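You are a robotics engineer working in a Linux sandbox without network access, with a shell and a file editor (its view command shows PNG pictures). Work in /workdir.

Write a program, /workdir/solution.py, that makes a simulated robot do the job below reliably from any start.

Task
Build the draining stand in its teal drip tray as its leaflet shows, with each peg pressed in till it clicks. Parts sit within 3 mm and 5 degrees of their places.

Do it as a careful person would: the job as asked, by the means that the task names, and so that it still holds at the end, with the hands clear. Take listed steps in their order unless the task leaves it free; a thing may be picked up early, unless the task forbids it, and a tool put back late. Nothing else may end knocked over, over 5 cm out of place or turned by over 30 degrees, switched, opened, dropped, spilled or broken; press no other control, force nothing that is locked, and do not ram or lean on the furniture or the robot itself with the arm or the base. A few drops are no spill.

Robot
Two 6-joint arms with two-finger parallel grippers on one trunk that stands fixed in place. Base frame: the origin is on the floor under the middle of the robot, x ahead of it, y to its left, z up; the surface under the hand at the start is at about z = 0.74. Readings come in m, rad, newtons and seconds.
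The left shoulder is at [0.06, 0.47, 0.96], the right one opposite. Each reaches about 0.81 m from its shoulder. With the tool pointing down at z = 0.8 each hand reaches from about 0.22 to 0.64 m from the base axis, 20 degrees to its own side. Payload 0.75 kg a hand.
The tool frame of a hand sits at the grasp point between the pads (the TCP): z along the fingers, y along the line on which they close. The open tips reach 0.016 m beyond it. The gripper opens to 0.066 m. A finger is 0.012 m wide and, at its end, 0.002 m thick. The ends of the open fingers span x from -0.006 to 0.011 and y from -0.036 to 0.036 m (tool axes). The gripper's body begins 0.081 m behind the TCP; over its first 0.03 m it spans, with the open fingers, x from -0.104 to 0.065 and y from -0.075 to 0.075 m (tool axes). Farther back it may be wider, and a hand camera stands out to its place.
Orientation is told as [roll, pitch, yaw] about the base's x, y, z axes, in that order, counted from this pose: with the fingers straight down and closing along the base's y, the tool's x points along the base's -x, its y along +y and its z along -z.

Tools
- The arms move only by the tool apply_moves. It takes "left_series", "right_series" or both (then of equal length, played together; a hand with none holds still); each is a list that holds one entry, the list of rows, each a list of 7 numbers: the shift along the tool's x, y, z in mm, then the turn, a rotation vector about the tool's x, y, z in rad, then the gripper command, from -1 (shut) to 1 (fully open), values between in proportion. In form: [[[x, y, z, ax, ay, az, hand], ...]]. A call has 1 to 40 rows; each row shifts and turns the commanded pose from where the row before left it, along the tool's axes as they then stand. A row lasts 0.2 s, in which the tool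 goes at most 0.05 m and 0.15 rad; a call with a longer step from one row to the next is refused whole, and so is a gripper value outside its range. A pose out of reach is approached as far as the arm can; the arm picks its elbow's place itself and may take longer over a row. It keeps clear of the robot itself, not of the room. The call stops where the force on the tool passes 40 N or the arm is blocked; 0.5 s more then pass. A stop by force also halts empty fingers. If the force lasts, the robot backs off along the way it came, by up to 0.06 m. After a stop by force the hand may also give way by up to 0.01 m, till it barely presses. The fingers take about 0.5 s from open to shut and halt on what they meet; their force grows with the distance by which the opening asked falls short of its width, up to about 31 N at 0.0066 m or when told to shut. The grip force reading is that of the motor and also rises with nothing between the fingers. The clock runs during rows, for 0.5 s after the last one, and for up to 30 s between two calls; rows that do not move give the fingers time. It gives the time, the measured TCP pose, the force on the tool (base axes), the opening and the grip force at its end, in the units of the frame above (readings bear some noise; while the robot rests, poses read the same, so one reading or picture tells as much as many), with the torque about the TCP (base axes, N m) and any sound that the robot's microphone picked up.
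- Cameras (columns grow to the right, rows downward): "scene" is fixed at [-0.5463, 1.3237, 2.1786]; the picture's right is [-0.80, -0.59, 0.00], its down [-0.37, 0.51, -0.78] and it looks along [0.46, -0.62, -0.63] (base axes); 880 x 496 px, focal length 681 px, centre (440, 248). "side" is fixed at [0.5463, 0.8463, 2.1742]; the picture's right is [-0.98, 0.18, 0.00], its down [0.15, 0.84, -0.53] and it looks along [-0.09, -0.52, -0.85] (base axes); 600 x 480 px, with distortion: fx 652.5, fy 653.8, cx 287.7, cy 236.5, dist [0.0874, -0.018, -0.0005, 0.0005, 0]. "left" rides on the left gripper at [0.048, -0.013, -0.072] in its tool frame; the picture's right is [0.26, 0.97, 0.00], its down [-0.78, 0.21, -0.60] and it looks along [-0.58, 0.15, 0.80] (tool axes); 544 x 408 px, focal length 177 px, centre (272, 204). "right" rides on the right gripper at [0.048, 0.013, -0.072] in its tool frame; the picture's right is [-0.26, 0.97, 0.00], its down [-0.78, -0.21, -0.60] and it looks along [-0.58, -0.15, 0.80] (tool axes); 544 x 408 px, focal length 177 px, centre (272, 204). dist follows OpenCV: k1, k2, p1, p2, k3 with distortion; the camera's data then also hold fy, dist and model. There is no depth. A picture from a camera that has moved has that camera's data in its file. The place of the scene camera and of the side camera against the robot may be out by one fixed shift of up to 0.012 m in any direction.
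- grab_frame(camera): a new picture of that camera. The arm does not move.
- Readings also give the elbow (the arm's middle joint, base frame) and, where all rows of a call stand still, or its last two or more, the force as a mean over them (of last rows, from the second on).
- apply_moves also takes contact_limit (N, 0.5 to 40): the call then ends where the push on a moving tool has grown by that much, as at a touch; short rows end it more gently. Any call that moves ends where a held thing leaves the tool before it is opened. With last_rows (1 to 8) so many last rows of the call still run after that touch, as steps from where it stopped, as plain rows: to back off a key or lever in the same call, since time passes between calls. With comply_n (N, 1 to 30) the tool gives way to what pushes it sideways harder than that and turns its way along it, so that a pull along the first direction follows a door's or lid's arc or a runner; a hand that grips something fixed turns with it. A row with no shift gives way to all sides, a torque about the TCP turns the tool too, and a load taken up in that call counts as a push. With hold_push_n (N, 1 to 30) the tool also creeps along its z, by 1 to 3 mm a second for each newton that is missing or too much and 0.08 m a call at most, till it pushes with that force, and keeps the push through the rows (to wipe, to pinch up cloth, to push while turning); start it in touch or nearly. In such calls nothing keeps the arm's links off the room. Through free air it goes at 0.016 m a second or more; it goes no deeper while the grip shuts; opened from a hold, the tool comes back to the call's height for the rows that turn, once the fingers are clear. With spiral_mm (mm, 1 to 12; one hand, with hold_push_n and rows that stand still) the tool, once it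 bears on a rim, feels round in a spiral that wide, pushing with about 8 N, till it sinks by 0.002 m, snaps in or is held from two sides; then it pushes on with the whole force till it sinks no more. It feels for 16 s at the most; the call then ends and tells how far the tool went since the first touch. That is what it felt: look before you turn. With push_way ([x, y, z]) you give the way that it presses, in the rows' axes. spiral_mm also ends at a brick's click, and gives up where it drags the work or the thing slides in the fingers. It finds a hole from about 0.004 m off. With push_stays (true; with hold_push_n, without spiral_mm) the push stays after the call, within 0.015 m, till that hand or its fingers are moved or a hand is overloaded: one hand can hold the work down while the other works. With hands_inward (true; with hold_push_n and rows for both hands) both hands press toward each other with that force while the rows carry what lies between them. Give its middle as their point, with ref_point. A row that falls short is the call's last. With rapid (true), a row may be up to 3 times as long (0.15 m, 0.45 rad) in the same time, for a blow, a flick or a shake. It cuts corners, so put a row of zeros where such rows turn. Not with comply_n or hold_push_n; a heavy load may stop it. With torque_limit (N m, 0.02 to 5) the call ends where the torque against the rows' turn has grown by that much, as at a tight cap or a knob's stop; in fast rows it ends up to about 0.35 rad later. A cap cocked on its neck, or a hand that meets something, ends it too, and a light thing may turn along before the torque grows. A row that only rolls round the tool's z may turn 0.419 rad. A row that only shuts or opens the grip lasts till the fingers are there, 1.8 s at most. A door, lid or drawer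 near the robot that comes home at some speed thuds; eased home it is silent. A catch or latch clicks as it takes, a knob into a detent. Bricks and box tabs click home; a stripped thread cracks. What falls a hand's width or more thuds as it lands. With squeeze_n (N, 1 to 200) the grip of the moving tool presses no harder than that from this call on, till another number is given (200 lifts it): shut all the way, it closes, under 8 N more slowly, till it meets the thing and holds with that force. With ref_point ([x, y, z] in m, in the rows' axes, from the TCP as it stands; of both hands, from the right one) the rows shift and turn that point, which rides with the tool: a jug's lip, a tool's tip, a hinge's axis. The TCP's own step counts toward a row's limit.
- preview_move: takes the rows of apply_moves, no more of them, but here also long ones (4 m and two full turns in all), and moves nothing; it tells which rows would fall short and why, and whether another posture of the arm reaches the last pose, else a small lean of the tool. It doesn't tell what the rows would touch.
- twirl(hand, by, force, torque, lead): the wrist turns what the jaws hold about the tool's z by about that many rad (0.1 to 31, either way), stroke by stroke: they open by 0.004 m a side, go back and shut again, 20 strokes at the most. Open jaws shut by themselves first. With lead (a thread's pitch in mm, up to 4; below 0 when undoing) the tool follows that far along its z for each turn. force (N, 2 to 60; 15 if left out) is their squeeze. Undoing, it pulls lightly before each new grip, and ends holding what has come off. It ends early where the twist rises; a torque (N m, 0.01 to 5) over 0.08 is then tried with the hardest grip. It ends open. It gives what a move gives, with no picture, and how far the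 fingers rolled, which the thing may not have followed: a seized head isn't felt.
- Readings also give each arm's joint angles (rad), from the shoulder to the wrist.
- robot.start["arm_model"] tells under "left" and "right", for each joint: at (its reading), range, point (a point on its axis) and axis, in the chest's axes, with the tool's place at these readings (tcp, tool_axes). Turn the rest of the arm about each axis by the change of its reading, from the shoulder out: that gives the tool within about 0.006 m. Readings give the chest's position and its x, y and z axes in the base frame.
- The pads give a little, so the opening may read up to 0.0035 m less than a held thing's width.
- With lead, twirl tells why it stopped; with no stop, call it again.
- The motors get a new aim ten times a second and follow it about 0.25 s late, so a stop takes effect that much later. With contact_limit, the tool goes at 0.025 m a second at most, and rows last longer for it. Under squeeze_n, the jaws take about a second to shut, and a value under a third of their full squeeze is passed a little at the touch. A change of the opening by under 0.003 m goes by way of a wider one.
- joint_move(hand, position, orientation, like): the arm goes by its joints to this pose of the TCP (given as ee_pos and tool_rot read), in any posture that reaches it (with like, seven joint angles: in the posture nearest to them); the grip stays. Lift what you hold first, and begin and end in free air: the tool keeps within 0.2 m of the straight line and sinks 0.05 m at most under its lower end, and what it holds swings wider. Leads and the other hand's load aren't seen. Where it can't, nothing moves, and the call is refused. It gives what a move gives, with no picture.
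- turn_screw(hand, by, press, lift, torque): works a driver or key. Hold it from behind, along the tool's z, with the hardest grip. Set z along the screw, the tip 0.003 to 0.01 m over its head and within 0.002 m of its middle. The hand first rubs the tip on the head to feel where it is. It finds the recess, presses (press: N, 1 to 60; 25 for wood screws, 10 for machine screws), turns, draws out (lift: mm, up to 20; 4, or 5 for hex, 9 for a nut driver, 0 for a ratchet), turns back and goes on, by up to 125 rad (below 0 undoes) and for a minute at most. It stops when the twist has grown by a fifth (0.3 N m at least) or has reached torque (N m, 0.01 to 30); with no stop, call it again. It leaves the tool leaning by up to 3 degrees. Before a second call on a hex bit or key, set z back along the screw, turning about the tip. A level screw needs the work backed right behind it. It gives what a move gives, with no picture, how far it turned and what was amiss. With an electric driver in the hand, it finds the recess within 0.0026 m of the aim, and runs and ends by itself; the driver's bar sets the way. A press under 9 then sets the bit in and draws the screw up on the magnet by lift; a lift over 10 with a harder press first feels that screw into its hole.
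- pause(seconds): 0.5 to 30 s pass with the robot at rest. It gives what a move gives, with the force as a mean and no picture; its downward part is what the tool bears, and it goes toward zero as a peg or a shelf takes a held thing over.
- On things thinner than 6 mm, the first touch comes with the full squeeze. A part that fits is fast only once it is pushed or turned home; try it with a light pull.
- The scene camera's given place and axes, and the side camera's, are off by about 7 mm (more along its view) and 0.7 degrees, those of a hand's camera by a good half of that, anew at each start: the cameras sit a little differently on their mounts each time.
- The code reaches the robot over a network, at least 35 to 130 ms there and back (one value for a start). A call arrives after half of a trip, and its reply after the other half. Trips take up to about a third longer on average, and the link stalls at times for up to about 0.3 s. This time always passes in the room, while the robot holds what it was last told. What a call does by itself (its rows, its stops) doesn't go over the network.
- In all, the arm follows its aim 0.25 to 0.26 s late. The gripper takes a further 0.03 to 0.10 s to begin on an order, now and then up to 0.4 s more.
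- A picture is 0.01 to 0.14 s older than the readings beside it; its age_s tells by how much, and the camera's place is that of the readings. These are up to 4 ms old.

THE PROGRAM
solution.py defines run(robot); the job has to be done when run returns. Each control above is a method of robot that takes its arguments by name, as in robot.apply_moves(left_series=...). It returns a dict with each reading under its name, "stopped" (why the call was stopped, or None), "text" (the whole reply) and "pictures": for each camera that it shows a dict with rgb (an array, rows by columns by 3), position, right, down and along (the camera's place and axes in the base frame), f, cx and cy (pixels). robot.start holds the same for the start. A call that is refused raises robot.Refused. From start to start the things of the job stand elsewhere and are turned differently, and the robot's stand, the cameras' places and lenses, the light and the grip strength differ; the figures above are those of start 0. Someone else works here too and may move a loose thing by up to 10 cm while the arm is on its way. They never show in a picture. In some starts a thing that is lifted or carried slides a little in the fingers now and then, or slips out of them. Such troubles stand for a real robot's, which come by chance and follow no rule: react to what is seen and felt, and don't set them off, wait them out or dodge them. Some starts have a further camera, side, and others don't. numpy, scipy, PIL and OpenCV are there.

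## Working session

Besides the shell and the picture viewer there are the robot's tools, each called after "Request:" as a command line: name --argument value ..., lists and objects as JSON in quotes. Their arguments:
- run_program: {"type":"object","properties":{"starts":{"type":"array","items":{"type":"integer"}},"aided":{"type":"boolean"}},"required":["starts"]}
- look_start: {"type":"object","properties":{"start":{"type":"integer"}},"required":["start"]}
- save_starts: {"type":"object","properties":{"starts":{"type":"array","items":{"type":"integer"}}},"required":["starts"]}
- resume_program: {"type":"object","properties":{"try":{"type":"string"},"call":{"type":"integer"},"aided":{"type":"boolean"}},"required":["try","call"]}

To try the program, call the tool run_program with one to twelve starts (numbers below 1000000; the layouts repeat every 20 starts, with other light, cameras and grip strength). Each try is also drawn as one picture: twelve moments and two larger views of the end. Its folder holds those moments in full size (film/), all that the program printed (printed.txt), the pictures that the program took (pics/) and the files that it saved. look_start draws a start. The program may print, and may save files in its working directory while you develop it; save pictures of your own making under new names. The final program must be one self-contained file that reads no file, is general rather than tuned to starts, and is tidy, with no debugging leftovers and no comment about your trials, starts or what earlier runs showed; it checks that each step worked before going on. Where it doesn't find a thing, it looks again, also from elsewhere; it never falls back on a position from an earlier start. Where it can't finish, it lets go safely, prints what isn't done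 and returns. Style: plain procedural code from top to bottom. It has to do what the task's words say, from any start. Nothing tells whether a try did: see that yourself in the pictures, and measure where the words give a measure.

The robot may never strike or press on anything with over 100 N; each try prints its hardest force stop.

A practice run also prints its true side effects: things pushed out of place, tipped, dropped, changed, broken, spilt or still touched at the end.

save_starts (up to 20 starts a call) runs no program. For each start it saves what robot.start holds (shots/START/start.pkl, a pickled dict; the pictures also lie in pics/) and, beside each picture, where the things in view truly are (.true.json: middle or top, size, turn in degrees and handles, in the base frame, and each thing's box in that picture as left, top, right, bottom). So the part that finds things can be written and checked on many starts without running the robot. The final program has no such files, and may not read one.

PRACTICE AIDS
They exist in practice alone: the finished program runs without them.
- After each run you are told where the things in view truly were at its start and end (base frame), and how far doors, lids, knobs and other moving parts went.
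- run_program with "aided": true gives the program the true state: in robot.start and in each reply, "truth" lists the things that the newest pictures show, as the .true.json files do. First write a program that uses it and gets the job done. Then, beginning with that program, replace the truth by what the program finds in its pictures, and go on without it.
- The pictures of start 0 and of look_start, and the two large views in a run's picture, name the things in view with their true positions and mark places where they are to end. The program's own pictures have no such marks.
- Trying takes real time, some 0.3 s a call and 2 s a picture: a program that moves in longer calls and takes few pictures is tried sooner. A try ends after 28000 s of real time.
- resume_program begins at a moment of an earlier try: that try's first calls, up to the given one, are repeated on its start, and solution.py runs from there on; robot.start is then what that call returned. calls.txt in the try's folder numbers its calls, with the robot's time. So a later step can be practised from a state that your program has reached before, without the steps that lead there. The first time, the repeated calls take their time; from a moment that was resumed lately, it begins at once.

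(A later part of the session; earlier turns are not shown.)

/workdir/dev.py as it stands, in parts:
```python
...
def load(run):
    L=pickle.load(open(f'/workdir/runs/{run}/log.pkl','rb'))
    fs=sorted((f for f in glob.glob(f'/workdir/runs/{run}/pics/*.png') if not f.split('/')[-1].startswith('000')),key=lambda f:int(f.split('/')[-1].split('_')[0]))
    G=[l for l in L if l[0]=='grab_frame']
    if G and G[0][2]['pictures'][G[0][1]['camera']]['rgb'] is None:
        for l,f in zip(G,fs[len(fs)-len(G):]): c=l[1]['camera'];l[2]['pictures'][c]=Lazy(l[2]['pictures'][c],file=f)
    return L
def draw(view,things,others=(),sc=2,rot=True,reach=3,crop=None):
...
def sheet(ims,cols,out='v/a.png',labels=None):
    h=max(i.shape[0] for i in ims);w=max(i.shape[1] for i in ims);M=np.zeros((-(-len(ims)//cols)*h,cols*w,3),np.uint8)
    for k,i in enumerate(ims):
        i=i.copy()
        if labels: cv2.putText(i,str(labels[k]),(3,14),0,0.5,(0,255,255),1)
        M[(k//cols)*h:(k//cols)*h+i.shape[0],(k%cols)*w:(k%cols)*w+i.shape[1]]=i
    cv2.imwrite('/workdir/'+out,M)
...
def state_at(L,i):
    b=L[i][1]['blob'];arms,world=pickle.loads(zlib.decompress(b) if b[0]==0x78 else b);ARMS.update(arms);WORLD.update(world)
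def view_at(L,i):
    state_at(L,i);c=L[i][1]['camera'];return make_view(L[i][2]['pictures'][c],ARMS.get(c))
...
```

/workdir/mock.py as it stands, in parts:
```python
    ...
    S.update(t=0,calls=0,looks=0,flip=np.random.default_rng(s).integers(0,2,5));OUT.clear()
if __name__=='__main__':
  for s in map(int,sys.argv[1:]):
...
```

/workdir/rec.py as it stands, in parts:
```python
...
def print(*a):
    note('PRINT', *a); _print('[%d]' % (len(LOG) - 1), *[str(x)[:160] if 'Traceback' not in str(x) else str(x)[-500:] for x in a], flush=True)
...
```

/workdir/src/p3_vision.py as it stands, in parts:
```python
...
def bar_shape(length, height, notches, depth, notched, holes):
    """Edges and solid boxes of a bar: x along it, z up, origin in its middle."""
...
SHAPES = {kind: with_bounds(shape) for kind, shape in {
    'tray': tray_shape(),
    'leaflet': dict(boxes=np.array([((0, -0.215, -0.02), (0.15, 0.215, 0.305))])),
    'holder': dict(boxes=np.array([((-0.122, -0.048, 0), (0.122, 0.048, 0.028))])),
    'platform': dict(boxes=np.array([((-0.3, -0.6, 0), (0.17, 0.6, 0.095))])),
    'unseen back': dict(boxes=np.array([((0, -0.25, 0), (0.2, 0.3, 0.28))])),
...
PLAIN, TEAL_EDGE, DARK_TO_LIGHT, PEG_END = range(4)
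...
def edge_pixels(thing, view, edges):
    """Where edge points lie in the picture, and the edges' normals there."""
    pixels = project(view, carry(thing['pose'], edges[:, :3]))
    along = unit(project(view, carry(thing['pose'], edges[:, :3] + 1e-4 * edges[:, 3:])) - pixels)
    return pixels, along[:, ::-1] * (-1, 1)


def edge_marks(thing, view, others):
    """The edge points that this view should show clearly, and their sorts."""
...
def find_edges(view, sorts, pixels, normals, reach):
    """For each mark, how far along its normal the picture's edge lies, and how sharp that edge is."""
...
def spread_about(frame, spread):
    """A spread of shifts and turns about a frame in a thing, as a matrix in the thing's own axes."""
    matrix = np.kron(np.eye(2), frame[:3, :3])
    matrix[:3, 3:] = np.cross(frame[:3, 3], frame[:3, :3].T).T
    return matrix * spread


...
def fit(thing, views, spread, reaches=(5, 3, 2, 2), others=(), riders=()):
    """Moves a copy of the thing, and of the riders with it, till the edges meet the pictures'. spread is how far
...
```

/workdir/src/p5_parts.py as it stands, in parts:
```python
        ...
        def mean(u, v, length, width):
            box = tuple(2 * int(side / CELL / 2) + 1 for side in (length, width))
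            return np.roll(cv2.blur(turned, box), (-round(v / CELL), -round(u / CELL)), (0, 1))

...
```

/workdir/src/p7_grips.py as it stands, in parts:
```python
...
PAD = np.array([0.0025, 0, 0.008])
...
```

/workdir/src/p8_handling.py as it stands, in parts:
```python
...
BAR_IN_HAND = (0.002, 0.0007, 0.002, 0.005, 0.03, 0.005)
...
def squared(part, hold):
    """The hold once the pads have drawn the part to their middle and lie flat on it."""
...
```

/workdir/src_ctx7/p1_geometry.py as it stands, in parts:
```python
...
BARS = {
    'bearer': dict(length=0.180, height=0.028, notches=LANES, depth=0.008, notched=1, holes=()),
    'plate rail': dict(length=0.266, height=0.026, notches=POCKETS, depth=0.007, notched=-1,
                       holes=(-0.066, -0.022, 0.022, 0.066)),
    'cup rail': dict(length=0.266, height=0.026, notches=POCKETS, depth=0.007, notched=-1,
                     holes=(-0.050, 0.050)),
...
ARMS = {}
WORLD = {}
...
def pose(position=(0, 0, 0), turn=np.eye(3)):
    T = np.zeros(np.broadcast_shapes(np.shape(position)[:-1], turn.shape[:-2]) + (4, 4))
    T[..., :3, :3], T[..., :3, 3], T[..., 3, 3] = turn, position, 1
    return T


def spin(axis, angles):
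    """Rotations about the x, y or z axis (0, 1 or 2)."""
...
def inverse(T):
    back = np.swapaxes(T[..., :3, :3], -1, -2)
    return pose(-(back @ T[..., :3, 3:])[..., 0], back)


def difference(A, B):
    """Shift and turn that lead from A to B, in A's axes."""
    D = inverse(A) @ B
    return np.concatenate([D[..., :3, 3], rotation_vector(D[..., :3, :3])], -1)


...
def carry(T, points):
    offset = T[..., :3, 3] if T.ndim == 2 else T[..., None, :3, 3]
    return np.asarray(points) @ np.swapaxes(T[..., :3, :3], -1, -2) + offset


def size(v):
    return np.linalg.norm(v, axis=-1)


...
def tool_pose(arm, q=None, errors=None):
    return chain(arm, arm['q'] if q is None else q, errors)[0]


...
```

View /workdir/v/a.png

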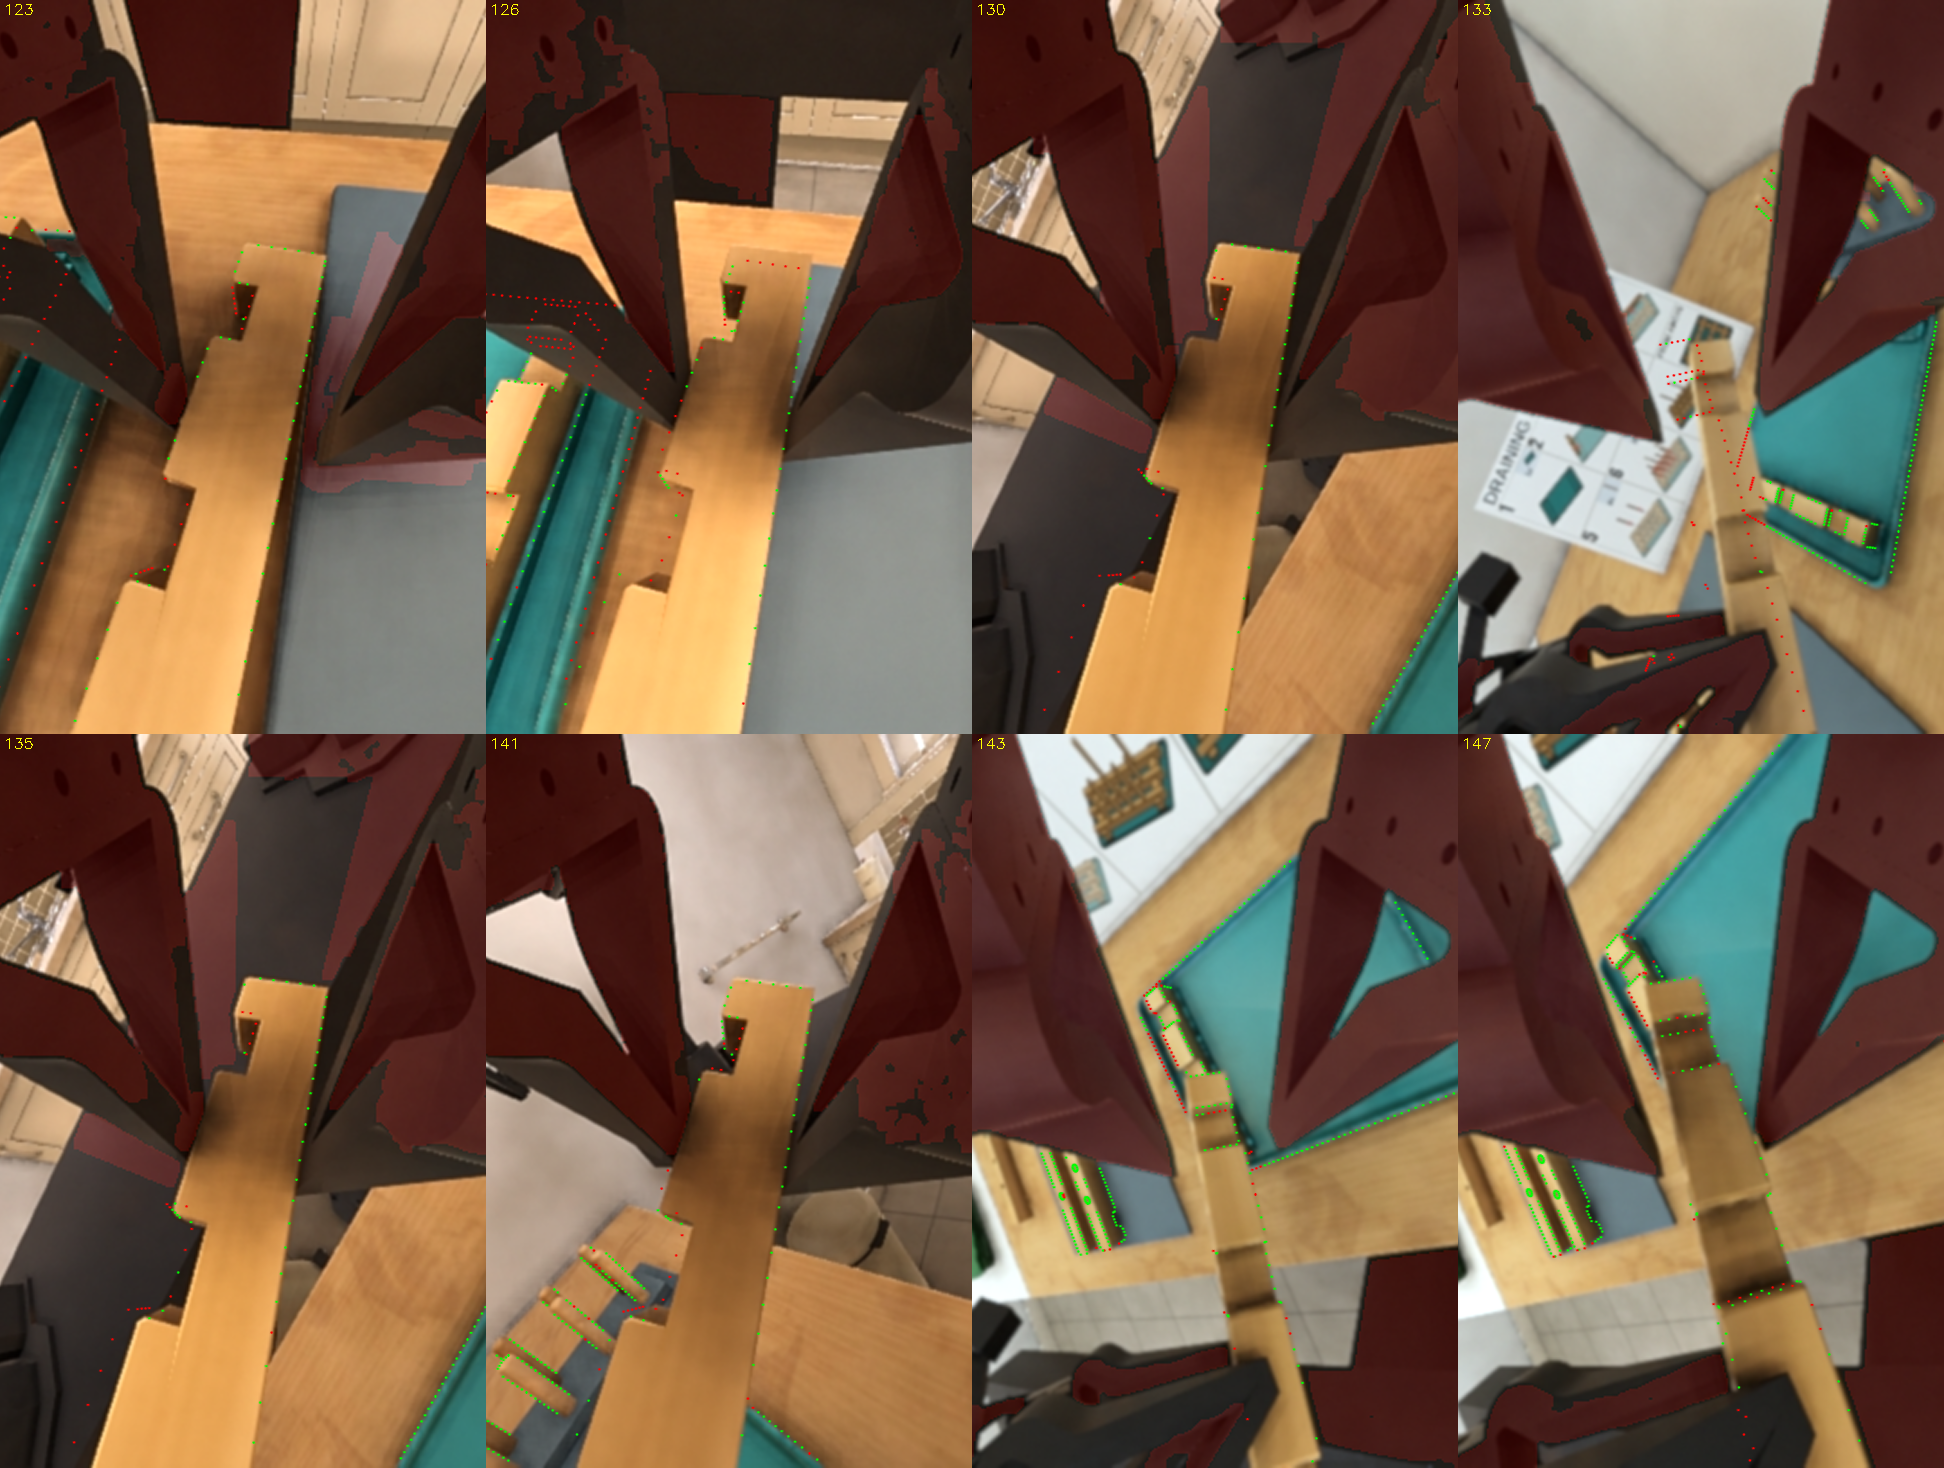

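```bash
cd /workdir && cp -r src src_ctx8 && cat > t43.py <<'E'
# dataset of in-hand bar pictures and at-rest ones
from dev import *
import re
D=[]
for run in sorted(glob.glob('runs/042_*')):
    run=run.split('/')[1];L=load(run)
    N={}
    for l in open(f'runs/{run}/notes.txt'):
        if l[0]=='[': N.setdefault(int(l[1:l.index(']')]),[]).append(l[l.index(']')+2:].strip())
    for i in range(80,min(345,len(L)-2)):
        if L[i][0]!='grab_frame' or not any(x.startswith('load') for x in N.get(i,[])): continue
        state_at(L,i);arm=ARMS[L[i][1]['camera']]
        if not arm['load'] or arm['load']['kind'] not in BARS: continue
        T=[t for t in L[i][2].get('truth',[]) if arm['load']['kind'] in t['name']]
        D.append((run,i,arm['load']['kind'],arm['width']))
pickle.dump(D,open('v/inhand.pkl','wb'));print(len(D),sum(d[3]>0.021 for d in D))
print([d for d in D if d[3]>0.021])
E
python3 t43.py; cat > t44.py <<'E'
from dev import *
L=load('042_start50');v=view_at(L,130)
im=L[130][2]['pictures']['left']['rgb'][::-1,::-1,::-1]
L=load('042_start57');im2=L[202][2]['pictures']['left']['rgb'][::-1,::-1,::-1]
f=lambda im,y0,y1,x0,x1: cv2.resize(np.ascontiguousarray(im[y0:y1,x0:x1]),None,fx=6,fy=6,interpolation=cv2.INTER_CUBIC)
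sheet([f(im,120,220,230,350),f(im,240,360,180,300),f(im2,170,270,230,340),f(im2,300,408,220,330)],2)
E
python3 t44.py
```

```text
298 13
[('042_start41', 217, 'plate rail', np.float64(0.026)), ('042_start41', 221, 'plate rail', np.float64(0.026)), ('042_start42', 262, 'plate rail', np.float64(0.026)), ('042_start42', 265, 'plate rail', np.float64(0.026)), ('042_start49', 128, 'bearer', np.float64(0.028)), ('042_start49', 132, 'bearer', np.float64(0.028)), ('042_start50', 126, 'bearer', np.float64(0.028)), ('042_start50', 130, 'bearer', np.float64(0.028)), ('042_start50', 135, 'bearer', np.float64(0.028)), ('042_start50', 141, 'bearer', np.float64(0.028)), ('042_start57', 198, 'bearer', np.float64(0.028)), ('042_start57', 199, 'bearer', np.float64(0.028)), ('042_start57', 202, 'bearer', np.float64(0.028))]
```

View /workdir/v/a.png

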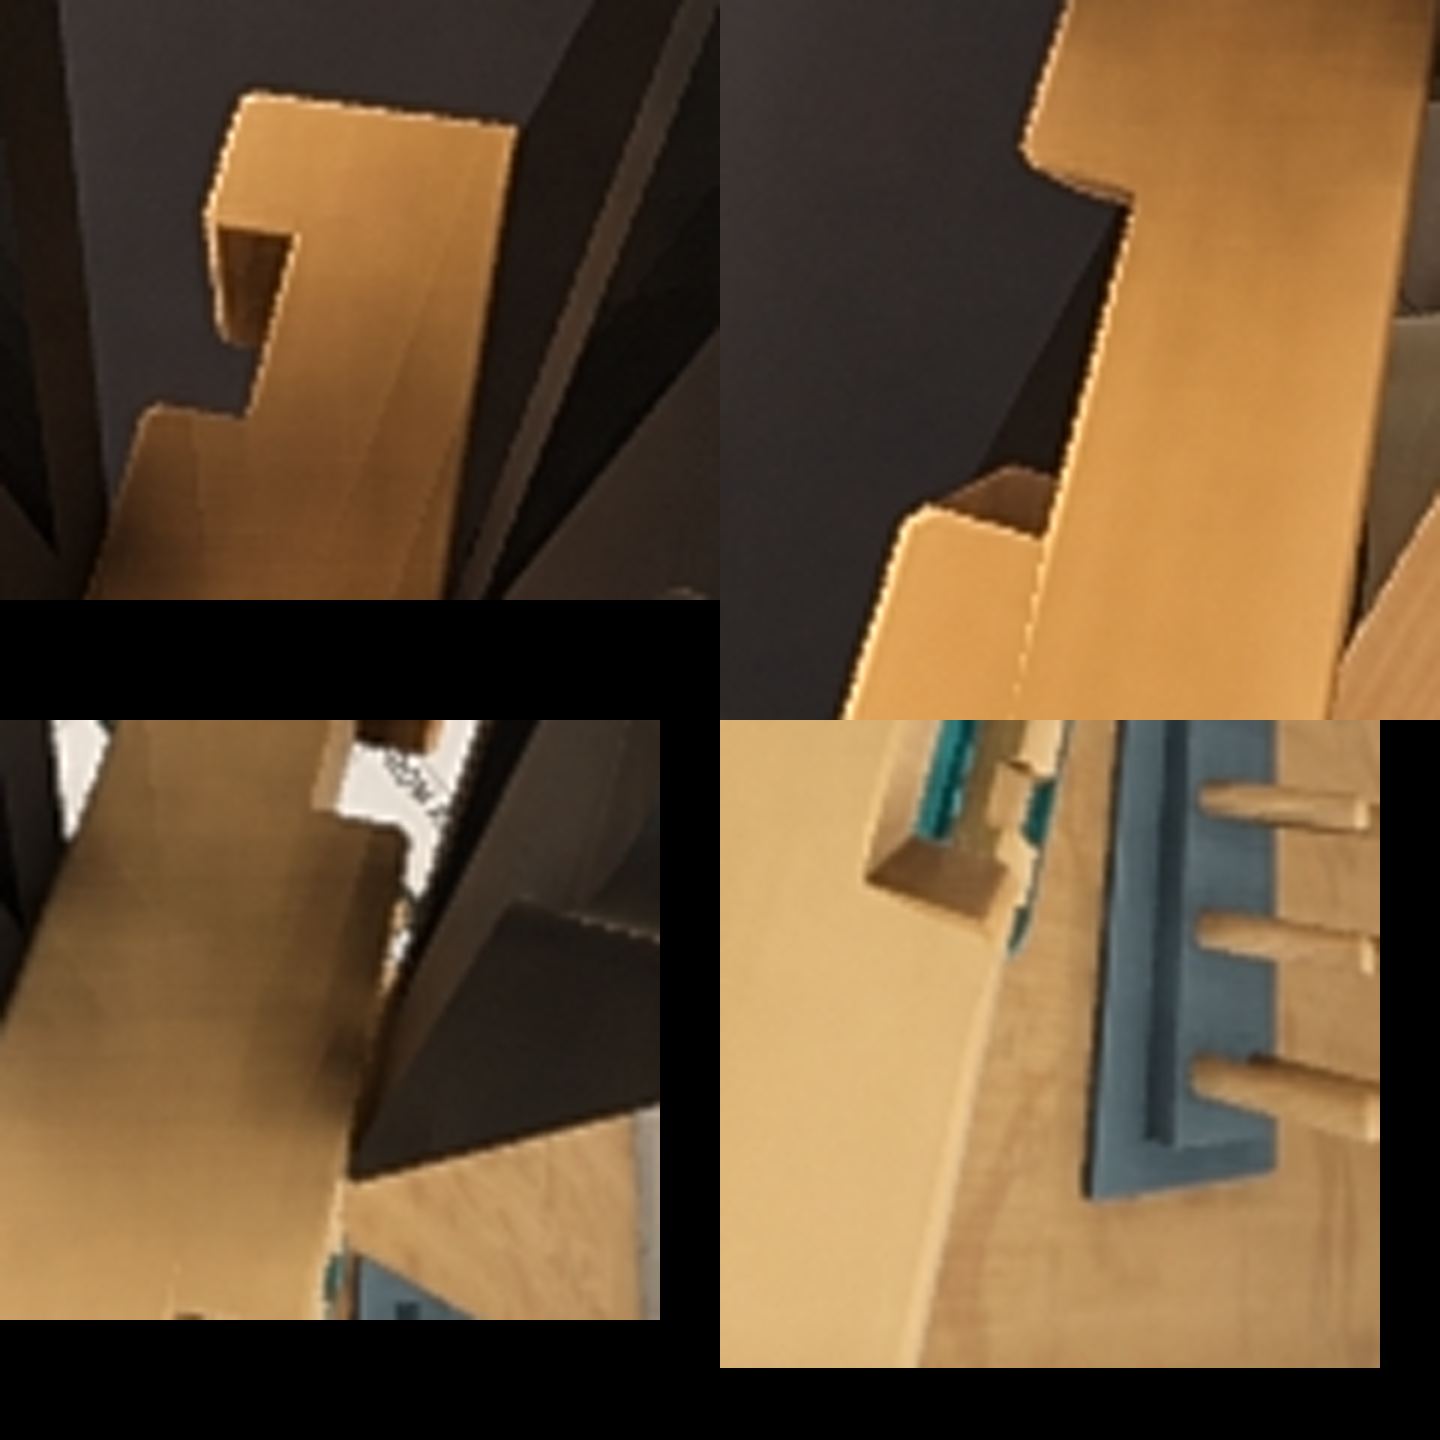

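```bash
cd /workdir && cat > t45.py <<'E'
from dev import *
import dev,copy
D=pickle.load(open('v/inhand.pkl','rb'))
D=[d for i,d in enumerate(D) if d[3]>0.021 or i%3==0]
C=[];cur=None
for run,i,kind,w in D:
    if run!=cur: L=load(run);cur=run
    v=view_at(L,i);arm=v['arm']
    v['teal']=v['teal'][:1,:1];v['free']=v['free']
    C.append((v,dict(arm),list(WORLD['things']),kind,w,run,i))
GR=[0.0]
def measure_edges(thing, view, others, reach, frame):
    edges, sorts = edge_marks(thing, view, others)
    if len(edges) == 0: return np.zeros((0, 8))
    pixels, normals = edge_pixels(thing, view, edges)
    points, relative = carry(inverse(frame) @ thing['pose'], edges[:, :3]), inverse(view['pose']) @ frame
    local = carry(relative, points)
    grain=np.maximum(1,GR[0]/size(local))[:,None]
    found, sharp = find_edges(view, sorts, pixels, normals*grain, reach)
    pull = np.c_[normals, -(normals * local[:, :2]).sum(1) / local[:, 2]] * view['f'] / local[:, 2:] @ relative[:3, :3]/grain
    weights = np.clip((sharp - np.where(sorts == TEAL_EDGE, 0.02, 0.006)) / 0.025, 0, 1)
    weights *= (sorts != DARK_TO_LIGHT) | (reach < 8)
    return np.c_[pull, np.cross(points, pull), found, weights]
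dev.measure_edges=measure_edges
def shapes(b,notch,dd):
    for kind,s in BARS.items():
        dev.WIDTH=0.020-2*b;dev.NOTCH=notch+2*b
        sh=bar_shape(s['length']-2*b,s['height']-2*b,s['notches'],s['depth']+dd,s['notched'],s['holes'])
        dev.WIDTH=0.020;dev.NOTCH=0.021
        SHAPES[kind]['edges']=sh['edges'];SHAPES[kind]['boxes']=sh['boxes']
def ev(b,notch,dd,gr,show=False):
    shapes(b/1000,notch/1000,dd/1000);GR[0]=gr;R=[]
    for v,arm,things,kind,w,run,i in C:
        load_=arm['load'];tool=tool_pose(arm,v['q']);along=arm['hold'][:3,0]
        hold=squared(load_,arm['hold'])
        bp=pose(PAD,spin(1,np.arctan2(along[0],along[2])));pads=tool@bp
        g=dict(load_,pose=tool@hold)
        f=fit(g,[v],spread_about(inverse(g['pose'])@pads,BAR_IN_HAND),(4,2,2),[t for t in things if t is not load_])
        R.append((f['met'],w>0.021,kind=='bearer'))
        if show and w>0.021: print(run,i,'%.2f'%f['met'],f['marks'],difference(g['pose'],f['pose'])*1000)
    R=np.array(R)
    print('b %.2f notch %.1f dd %.1f grain %.2f: bearer %.3f rail %.3f side %.3f  low %.2f'%(b,notch,dd,gr,R[(R[:,1]==0)&(R[:,2]==1),0].mean(),R[(R[:,1]==0)&(R[:,2]==0),0].mean(),R[R[:,1]==1,0].mean(),np.percentile(R[:,0],10)),flush=True)
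if __name__=='__main__':
    ev(0,21,0,0,True)
    for b in (0.15,0.3,0.45): ev(b,21,0,0)
    for n in (20.3,21.7): ev(0.15,n,0,0)
    for dd in (-1,-0.5,0.5,1): ev(0.15,21,dd,0)
    for gr in (0.08,0.11,0.14): ev(0.15,21,0,gr,gr==0.11)
E
time python3 t45.py
```

```text
042_start41 217 0.84 80 [ 0.71  0.04  0.67  0.26  3.3  -1.15]
042_start41 221 1.00 53 [-1.28 -0.73  0.64 -0.1   3.   -2.63]
042_start42 262 0.61 116 [-0.32 -0.19 -0.02  1.8  -5.08  6.03]
042_start42 265 0.64 118 [ 0.15 -0.02  0.09  2.13 -6.19 -2.14]
042_start49 128 0.69 55 [ 0.43  0.73  0.09  0.61 -3.88  4.46]
042_start49 132 0.68 44 [-0.21  0.22  0.41  0.24 -1.43  7.74]
042_start50 126 0.50 73 [ -1.06  -0.01  -0.23   1.52 -13.92   4.41]
042_start50 130 0.64 60 [  0.21  -1.05  -0.06  -0.22 -18.66  11.77]
042_start50 135 0.63 60 [ -0.01   0.4    0.03  -0.55 -20.7   -5.21]
042_start50 141 0.59 73 [ -0.08   0.85  -0.    -0.86 -14.87  -1.17]
042_start57 198 0.67 88 [ 0.05  1.74 -0.43  0.48 -4.7  23.72]
042_start57 199 0.68 87 [ 0.01  0.06 -0.44  0.59 -4.43  0.9 ]
042_start57 202 0.77 74 [ 0.38  2.37 -0.7  -0.23  0.62 68.09]
b 0.00 notch 21.0 dd 0.0 grain 0.00: bearer 0.898 rail 0.855 side 0.688  low 0.69
b 0.15 notch 21.0 dd 0.0 grain 0.00: bearer 0.850 rail 0.821 side 0.705  low 0.72
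b 0.30 notch 21.0 dd 0.0 grain 0.00: bearer 0.778 rail 0.771 side 0.690  low 0.65
b 0.45 notch 21.0 dd 0.0 grain 0.00: bearer 0.722 rail 0.726 side 0.676  low 0.60
b 0.15 notch 20.3 dd 0.0 grain 0.00: bearer 0.873 rail 0.817 side 0.697  low 0.71
b 0.15 notch 21.7 dd 0.0 grain 0.00: bearer 0.779 rail 0.818 side 0.700  low 0.68
b 0.15 notch 21.0 dd -1.0 grain 0.00: bearer 0.772 rail 0.821 side 0.676  low 0.68
b 0.15 notch 21.0 dd -0.5 grain 0.00: bearer 0.819 rail 0.821 side 0.675  low 0.68
b 0.15 notch 21.0 dd 0.5 grain 0.00: bearer 0.832 rail 0.821 side 0.732  low 0.71
b 0.15 notch 21.0 dd 1.0 grain 0.00: bearer 0.798 rail 0.821 side 0.719  low 0.68
b 0.15 notch 21.0 dd 0.0 grain 0.08: bearer 0.853 rail 0.823 side 0.711  low 0.73
042_start41 217 0.85 80 [ 0.06 -0.93  0.56  0.34  2.51  1.49]
042_start41 221 0.96 55 [-1.88 -1.72  0.53  0.01  2.22  0.45]
042_start42 262 0.61 119 [ 0.04  0.25 -0.01  1.62 -4.16  3.52]
042_start42 265 0.67 117 [-0.13  0.39  0.09  1.65 -5.93 -3.18]
042_start49 128 0.75 56 [ 0.45  0.34  0.47 -0.44 -7.48 -4.03]
042_start49 132 0.78 45 [-0.11 -0.18  0.8   0.62 -4.53 -1.61]
042_start50 126 0.67 73 [ -0.97   0.37  -0.87   1.25 -24.88  -1.71]
042_start50 130 0.56 61 [  0.37  -1.79  -0.09  -0.01 -16.06  25.22]
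042_start50 135 0.52 66 [ 0.01  0.48  0.11 -0.42 -9.22 -9.4 ]
042_start50 141 0.59 72 [ -0.22   0.26  -0.01  -0.27 -13.75   2.69]
042_start57 198 0.74 87 [ 0.06  0.91 -0.31  1.1  -6.52 16.62]
042_start57 199 0.76 87 [ 0.07 -0.77 -0.32  1.21 -6.03 -5.32]
042_start57 202 0.88 74 [ 0.35  1.63 -0.55 -0.64  0.62 56.61]
b 0.15 notch 21.0 dd 0.0 grain 0.11: bearer 0.878 rail 0.862 side 0.718  low 0.75
b 0.15 notch 21.0 dd 0.0 grain 0.14: bearer 0.898 rail 0.906 side 0.757  low 0.78
real	0m56.718s
user	0m55.769s
sys	0m0.970s
```

```bash
cd /workdir && cat > t46.py <<'E'
from t45 import *
import t45
ims=[]
for gr in (0,0.11):
  GR[0]=gr;shapes(0,0.021,0)
  for v,arm,things,kind,w,run,i in C:
    if w<0.021: continue
    load_=arm['load'];tool=tool_pose(arm,v['q']);along=arm['hold'][:3,0]
    L=pickle.load(open(f'runs/{run}/log.pkl','rb'))
    j=i
    while not (L[j][0]=='apply_moves' and list(L[j][1].values())[0][0][0][6]==-1 and not any(L[j][1][k][0][0][:6]!=[0]*6 for k in L[j][1] if 'series' in k)): j-=1
    state_at(L,j+1);hold=ARMS[arm['hand']]['hold']
    bp=pose(PAD,spin(1,np.arctan2(along[0],along[2])));pads=tool@bp
    g=dict(load_,pose=tool@hold)
    out=[]
    for sp,re in (((0.002, 0.0007, 0.002, 0.005, 0.03, 0.005),(4,2,2)),((0.002, 0.001, 0.002, 0.02, 0.02, 0.02),(8,4,2,2))):
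        f=fit(g,[v],spread_about(inverse(g['pose'])@pads,sp),re,[t for t in things if t is not load_])
        out.append('%.2f %3d %s'%(f['met'],f['marks'],np.round(difference(pads,f['pose']@inverse(g['pose'])@pads)*1000,1)))
    print(run[-2:],i,' | '.join(out))
    if gr and run[-2:] in ('50','57','42') and len(ims)<8: ims.append(draw(v,[f],[],2,crop=(140,0,410,408)))
sheet(ims,4)
E
python3 t46.py
```

```text
41 217 0.84  80 [ 0.   0.6  0.7  3.3 -1.2  0.3] | 0.84  80 [ 0.1  0.6  0.8  3.5 -1.4  4.6]
41 221 1.00  53 [-0.8  0.6 -0.8  3.1 -4.4 -0.2] | 1.00  53 [-0.8  0.6 -0.9  3.3 -4.9 -1.3]
42 262 0.61 116 [ 0.4  0.2 -0.3  5.1 -6.   1.8] | 0.62 113 [ 0.5  0.3 -0.3  5.7 -6.7 14.2]
42 265 0.66 117 [-0.9 -0.4 -0.   0.8  3.8  0.8] | 0.67 111 [-0.7 -0.3  0.   1.8  2.4  7.2]
49 128 0.69  55 [ 0.6 -0.   0.4 -3.9  4.5  0.6] | 0.65  62 [ -0.   -0.1   0.8 -15.9  -9.3 -14.7]
49 132 0.75  44 [ 0.4  0.4  0.2 -2.8  8.9  0.7] | 0.73  44 [-0.1  0.6  0.4 -8.7 -4.5  4.5]
50 126 0.50  73 [  0.1   0.2  -1.  -13.9   4.4   1.5] | 0.79  73 [  0.2   0.1  -0.7 -36.8   8.   -2.9]
50 130 0.56  70 [  0.8  -0.2  -1.  -12.3 -19.2  -2.1] | 0.76  59 [  0.4   0.3  -0.8 -29.6  -6.1  -8.7]
50 135 0.75  59 [  0.5   0.3  -0.9 -24.8 -11.8  -2.9] | 0.75  59 [  0.3   0.3  -0.8 -28.3  -6.1  -6.8]
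50 141 0.72  68 [  0.5   0.1  -0.8 -19.3  -9.8  -1.5] | 0.74  68 [  0.2   0.1  -0.6 -27.2  10.6  -6.3]
57 198 0.67  88 [ -1.    0.6   0.1   4.7 -23.7   0.5] | 0.69  88 [ -0.9   0.6   0.1   6.2 -21.1   6.1]
57 199 0.68  87 [ -1.    0.6   0.1   4.7 -23.8   0.4] | 0.71  93 [  0.3   0.2   0.1  15.1   2.1 -30.8]
57 202 0.80  74 [ -1.1   0.6   0.7  -0.9 -89.7  -0.3] | 0.67  80 [  1.   -0.5   0.5  12.4 -40.1   8. ]
41 217 0.84  80 [-0.   0.6  0.7  3.2 -1.   0.3] | 0.84  80 [ 0.   0.6  0.8  3.3 -1.1  4.9]
41 221 1.00  53 [-0.8  0.6 -0.7  2.8 -3.5 -0.2] | 1.00  53 [-0.8  0.6 -0.8  3.1 -4.  -1.3]
42 262 0.65 119 [ 0.6  0.3  0.2  5.  -6.   1.7] | 0.63 114 [ 0.6  0.3  0.2  5.5 -6.3 12.7]
42 265 0.62 119 [ 0.   0.   0.   3.5 -1.6  0.5] | 0.64 116 [ 0.3  0.2  0.   4.9 -3.5 12.1]
49 128 0.71  56 [ 0.7 -0.2  0.4 -5.   7.3  0.4] | 0.74  62 [ -0.1  -0.1   0.7 -16.   -9.8 -13.7]
49 132 0.70  44 [ 0.7  0.3  0.1 -0.8 14.4  0.1] | 0.72  43 [ -0.3   0.6   0.6 -12.1  -9.6  -2.5]
50 126 0.59  73 [  0.1   0.1  -1.1 -14.3   4.3   1.3] | 0.78  73 [  0.2   0.   -0.8 -36.5   7.9  -5.1]
50 130 0.61  70 [  0.8  -0.2  -1.1 -11.9 -21.2  -2.2] | 0.76  59 [  0.4   0.3  -0.8 -29.6  -5.5  -8.7]
50 135 0.75  60 [  0.6   0.3  -1.  -22.9 -15.   -2.7] | 0.76  59 [  0.3   0.3  -0.8 -28.3  -5.6  -7. ]
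50 141 0.70  69 [  0.9   0.1  -0.8 -15.8  -6.5  -1.4] | 0.74  69 [  0.3   0.1  -0.6 -26.8   9.8  -6.6]
57 198 0.71  87 [ -0.9   0.5   0.1   5.  -22.5   0.4] | 0.74  85 [ -0.9   0.6   0.1   7.1 -19.5  -0.5]
57 199 0.75  87 [ -0.9   0.5   0.1   5.  -22.7   0.3] | 0.70  83 [ -0.7   0.5   0.1   8.8 -15.5  -8.7]
57 202 0.71  75 [ -0.8   0.3  -0.1   1.1 -67.9  -0.4] | 0.70  84 [  1.1  -0.6   0.4  13.7 -36.2   1.3]
```

View /workdir/v/a.png

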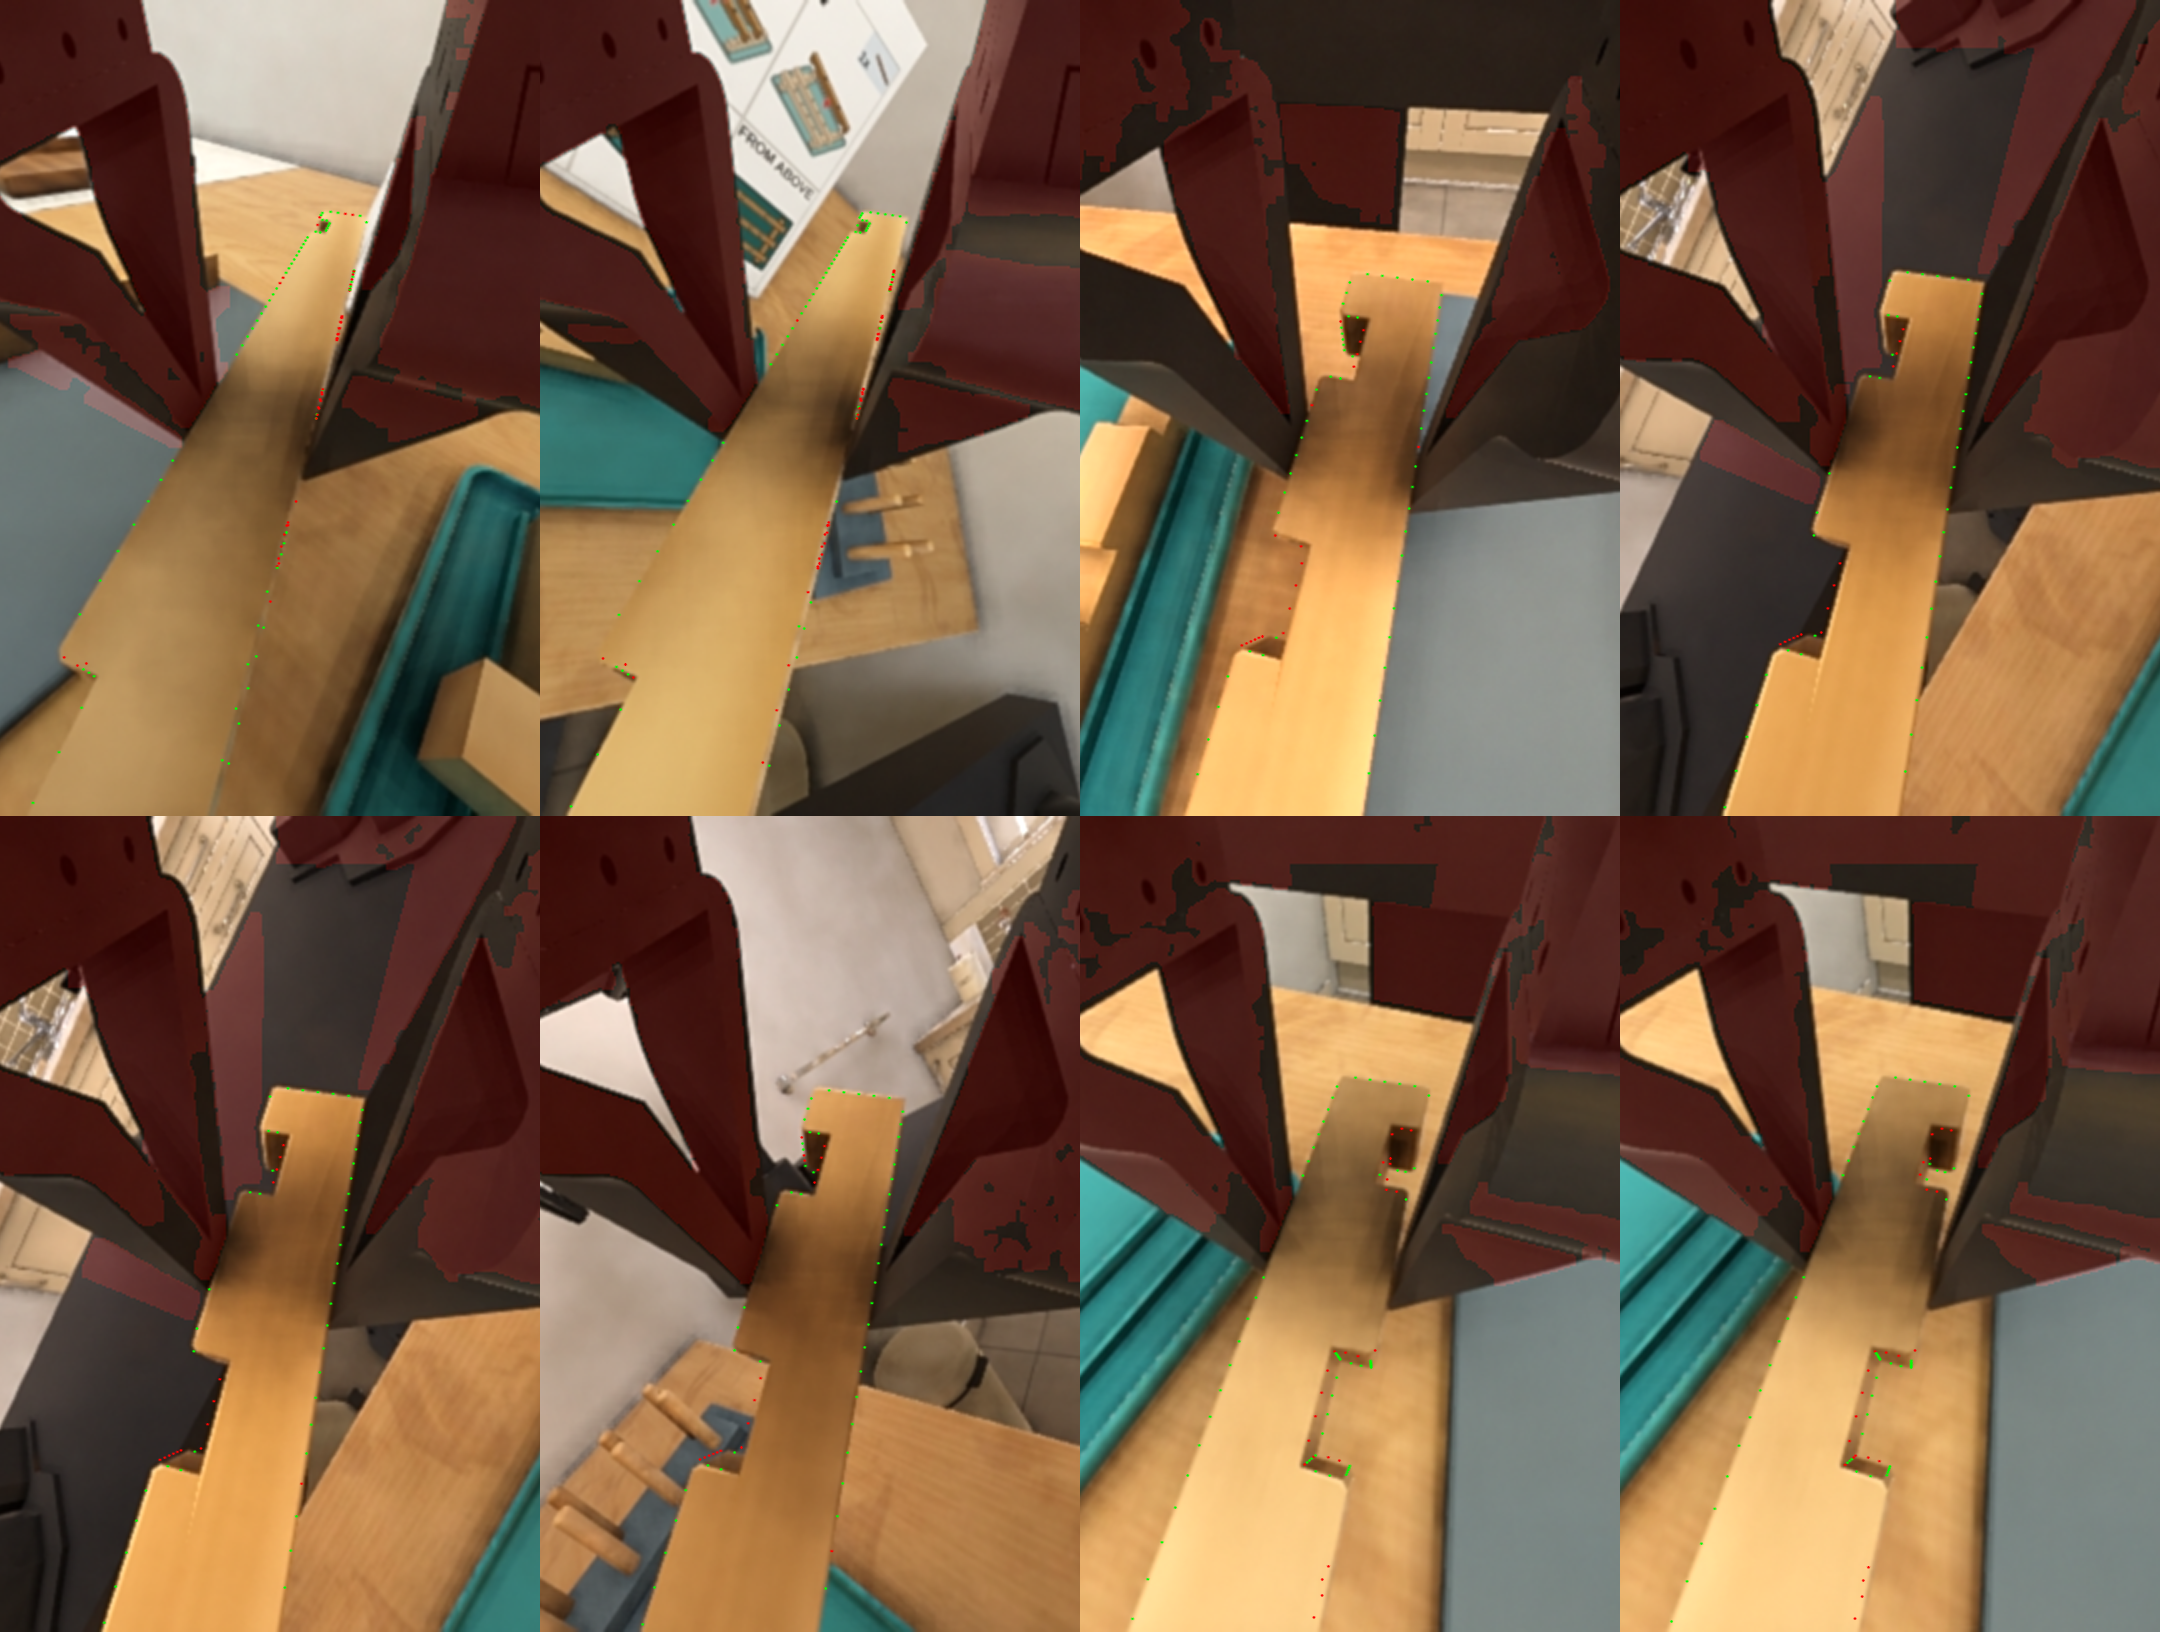

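```bash
cd /workdir && cat > t47.py <<'E'
from t45 import *
import t45
# residuals by edge group, after loose fits
GR[0]=0.0;shapes(0,0.021,0)
def groups(kind,e):
    s=BARS[kind];p=e[:,:3]*1000;d=e[:,3:];n=s['notched'];H=s['height']*500;Lh=s['length']*500
    zf=(H-s['depth']*1000)*n
    out=[]
    for (x,y,z),dd in zip(p,d):
        ax=np.abs(dd).argmax()
        lev='top' if abs(z-H*n)<0.01 else 'back' if abs(z+H*n)<0.01 else 'floor' if abs(z-zf)<0.01 else 'mid'
        if abs(np.abs(dd).max()-1)>1e-3 or (lev!='mid' and abs(y)<9.9 and ax==0) or (s['holes'] and min(abs(abs(x)-abs(h)*1000) for h in s['holes'])<4.6 and abs(y)<5): out.append('rim');continue
        where='end' if abs(abs(x)-Lh)<0.01 else 'notch' if ax else ''
        out.append('xyz'[ax]+' '+lev+' '+where)
    return np.array(out)
def jac(kind,e):
    # d point / d (half length, half width, half height, notch half width, floor level, bevel)
    s=BARS[kind];p=e[:,:3];n=s['notched'];H=s['height']/2;Lh=s['length']/2;zf=(H-s['depth'])*n
    J=np.zeros((len(p),3,5));g=groups(kind,e)
    for i,(x,y,z) in enumerate(p):
        if g[i]=='rim': J[i,2,2]=1;continue
        if abs(abs(x)-Lh)<1e-5: J[i,0,0]=np.sign(x)
        if abs(abs(y)-0.01)<1e-5: J[i,1,1]=np.sign(y)
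        if abs(abs(z)-H)<1e-5: J[i,2,2]=np.sign(z)
        for c in s['notches']:
            if abs(abs(x-c)-0.0105)<1e-5: J[i,0,3]=np.sign(x-c)
        if abs(z-zf)<1e-5: J[i,2,4]=-n
    return J
for sel,name in ((lambda k,w:k=='bearer' and w>0.021,'bearer side'),(lambda k,w:k=='bearer' and w<0.021,'bearer top'),(lambda k,w:k!='bearer' and w>0.021,'rail side'),(lambda k,w:k!='bearer' and w<0.021,'rail top')):
    blocks=[]
    for v,arm,things,kind,w,run,i in C:
        if not sel(kind,w): continue
        load_=arm['load'];tool=tool_pose(arm,v['q']);along=arm['hold'][:3,0];hold=squared(load_,arm['hold'])
        if w>0.021:
            L=pickle.load(open(f'runs/{run}/log.pkl','rb'));j=i
            while not (L[j][0]=='apply_moves' and list(L[j][1].values())[0][0][0][6]==-1 and not any(L[j][1][k][0][0][:6]!=[0]*6 for k in L[j][1] if 'series' in k)): j-=1
            state_at(L,j+1);hold=ARMS[arm['hand']]['hold']
        bp=pose(PAD,spin(1,np.arctan2(along[0],along[2])));pads=tool@bp
        g=dict(load_,pose=tool@hold);oth=[t for t in things if t is not load_]
        sp=spread_about(inverse(g['pose'])@pads,(0.001,0.001,0.001,0.02,0.01,0.02))
        f=fit(g,[v],sp,(8,4,2,2),oth)
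        e,so=edge_marks(f,v,oth);m=measure_edges(f,v,oth,4,f['pose'])
        Js=np.einsum('ij,ijk->ik',m[:,:3],jac(kind,e))
        blocks.append((m,Js,np.linalg.inv(sp@sp.T),difference(g['pose'],f['pose'])))
    th=np.zeros(5);X=[np.zeros(6) for b in blocks]
    for width in (3,2,1.5,1,0.7,0.7,0.7):
        A=np.eye(5)/0.002**2;b=np.zeros(5);keep=[]
        for (m,Js,K,dr),x in zip(blocks,X):
            r=m[:,6]-m[:,:6]@x-Js@th;w=4*m[:,7]/(1+(r/width)**2)**2
            P=m[:,:6].T@(m[:,:6]*w[:,None])+K;Q=m[:,:6].T@(Js*w[:,None]);u=m[:,:6].T@(w*m[:,6])-K@dr
            Pi=np.linalg.inv(P);A+=Js.T@(Js*w[:,None])-Q.T@Pi@Q;b+=Js.T@(w*m[:,6])-Q.T@Pi@u;keep.append((Pi,Q,u))
        th=np.linalg.solve(A,b);X=[Pi@(u-Q@th) for Pi,Q,u in keep]
    print(name,len(blocks),'dL/2 dW/2 dH/2 dN/2 deeper',th*1000,'+-',np.sqrt(np.diag(np.linalg.inv(A)))*1000)
E
python3 t47.py
```

```text
bearer side 9 dL/2 dW/2 dH/2 dN/2 deeper [-0.56  0.31 -0.11  0.14  1.03] +- [0.15 0.11 0.03 0.04 0.04]
bearer top 34 dL/2 dW/2 dH/2 dN/2 deeper [ 0.01  0.12 -0.19 -0.06  0.27] +- [0.04 0.01 0.09 0.01 0.1 ]
rail side 4 dL/2 dW/2 dH/2 dN/2 deeper [ 0.36 -0.48  0.14 -0.32 -0.24] +- [0.42 0.42 0.07 0.17 0.09]
rail top 61 dL/2 dW/2 dH/2 dN/2 deeper [ 0.75  0.14 -0.45 -0.2   0.63] +- [0.11 0.01 0.13 0.61 1.74]
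```

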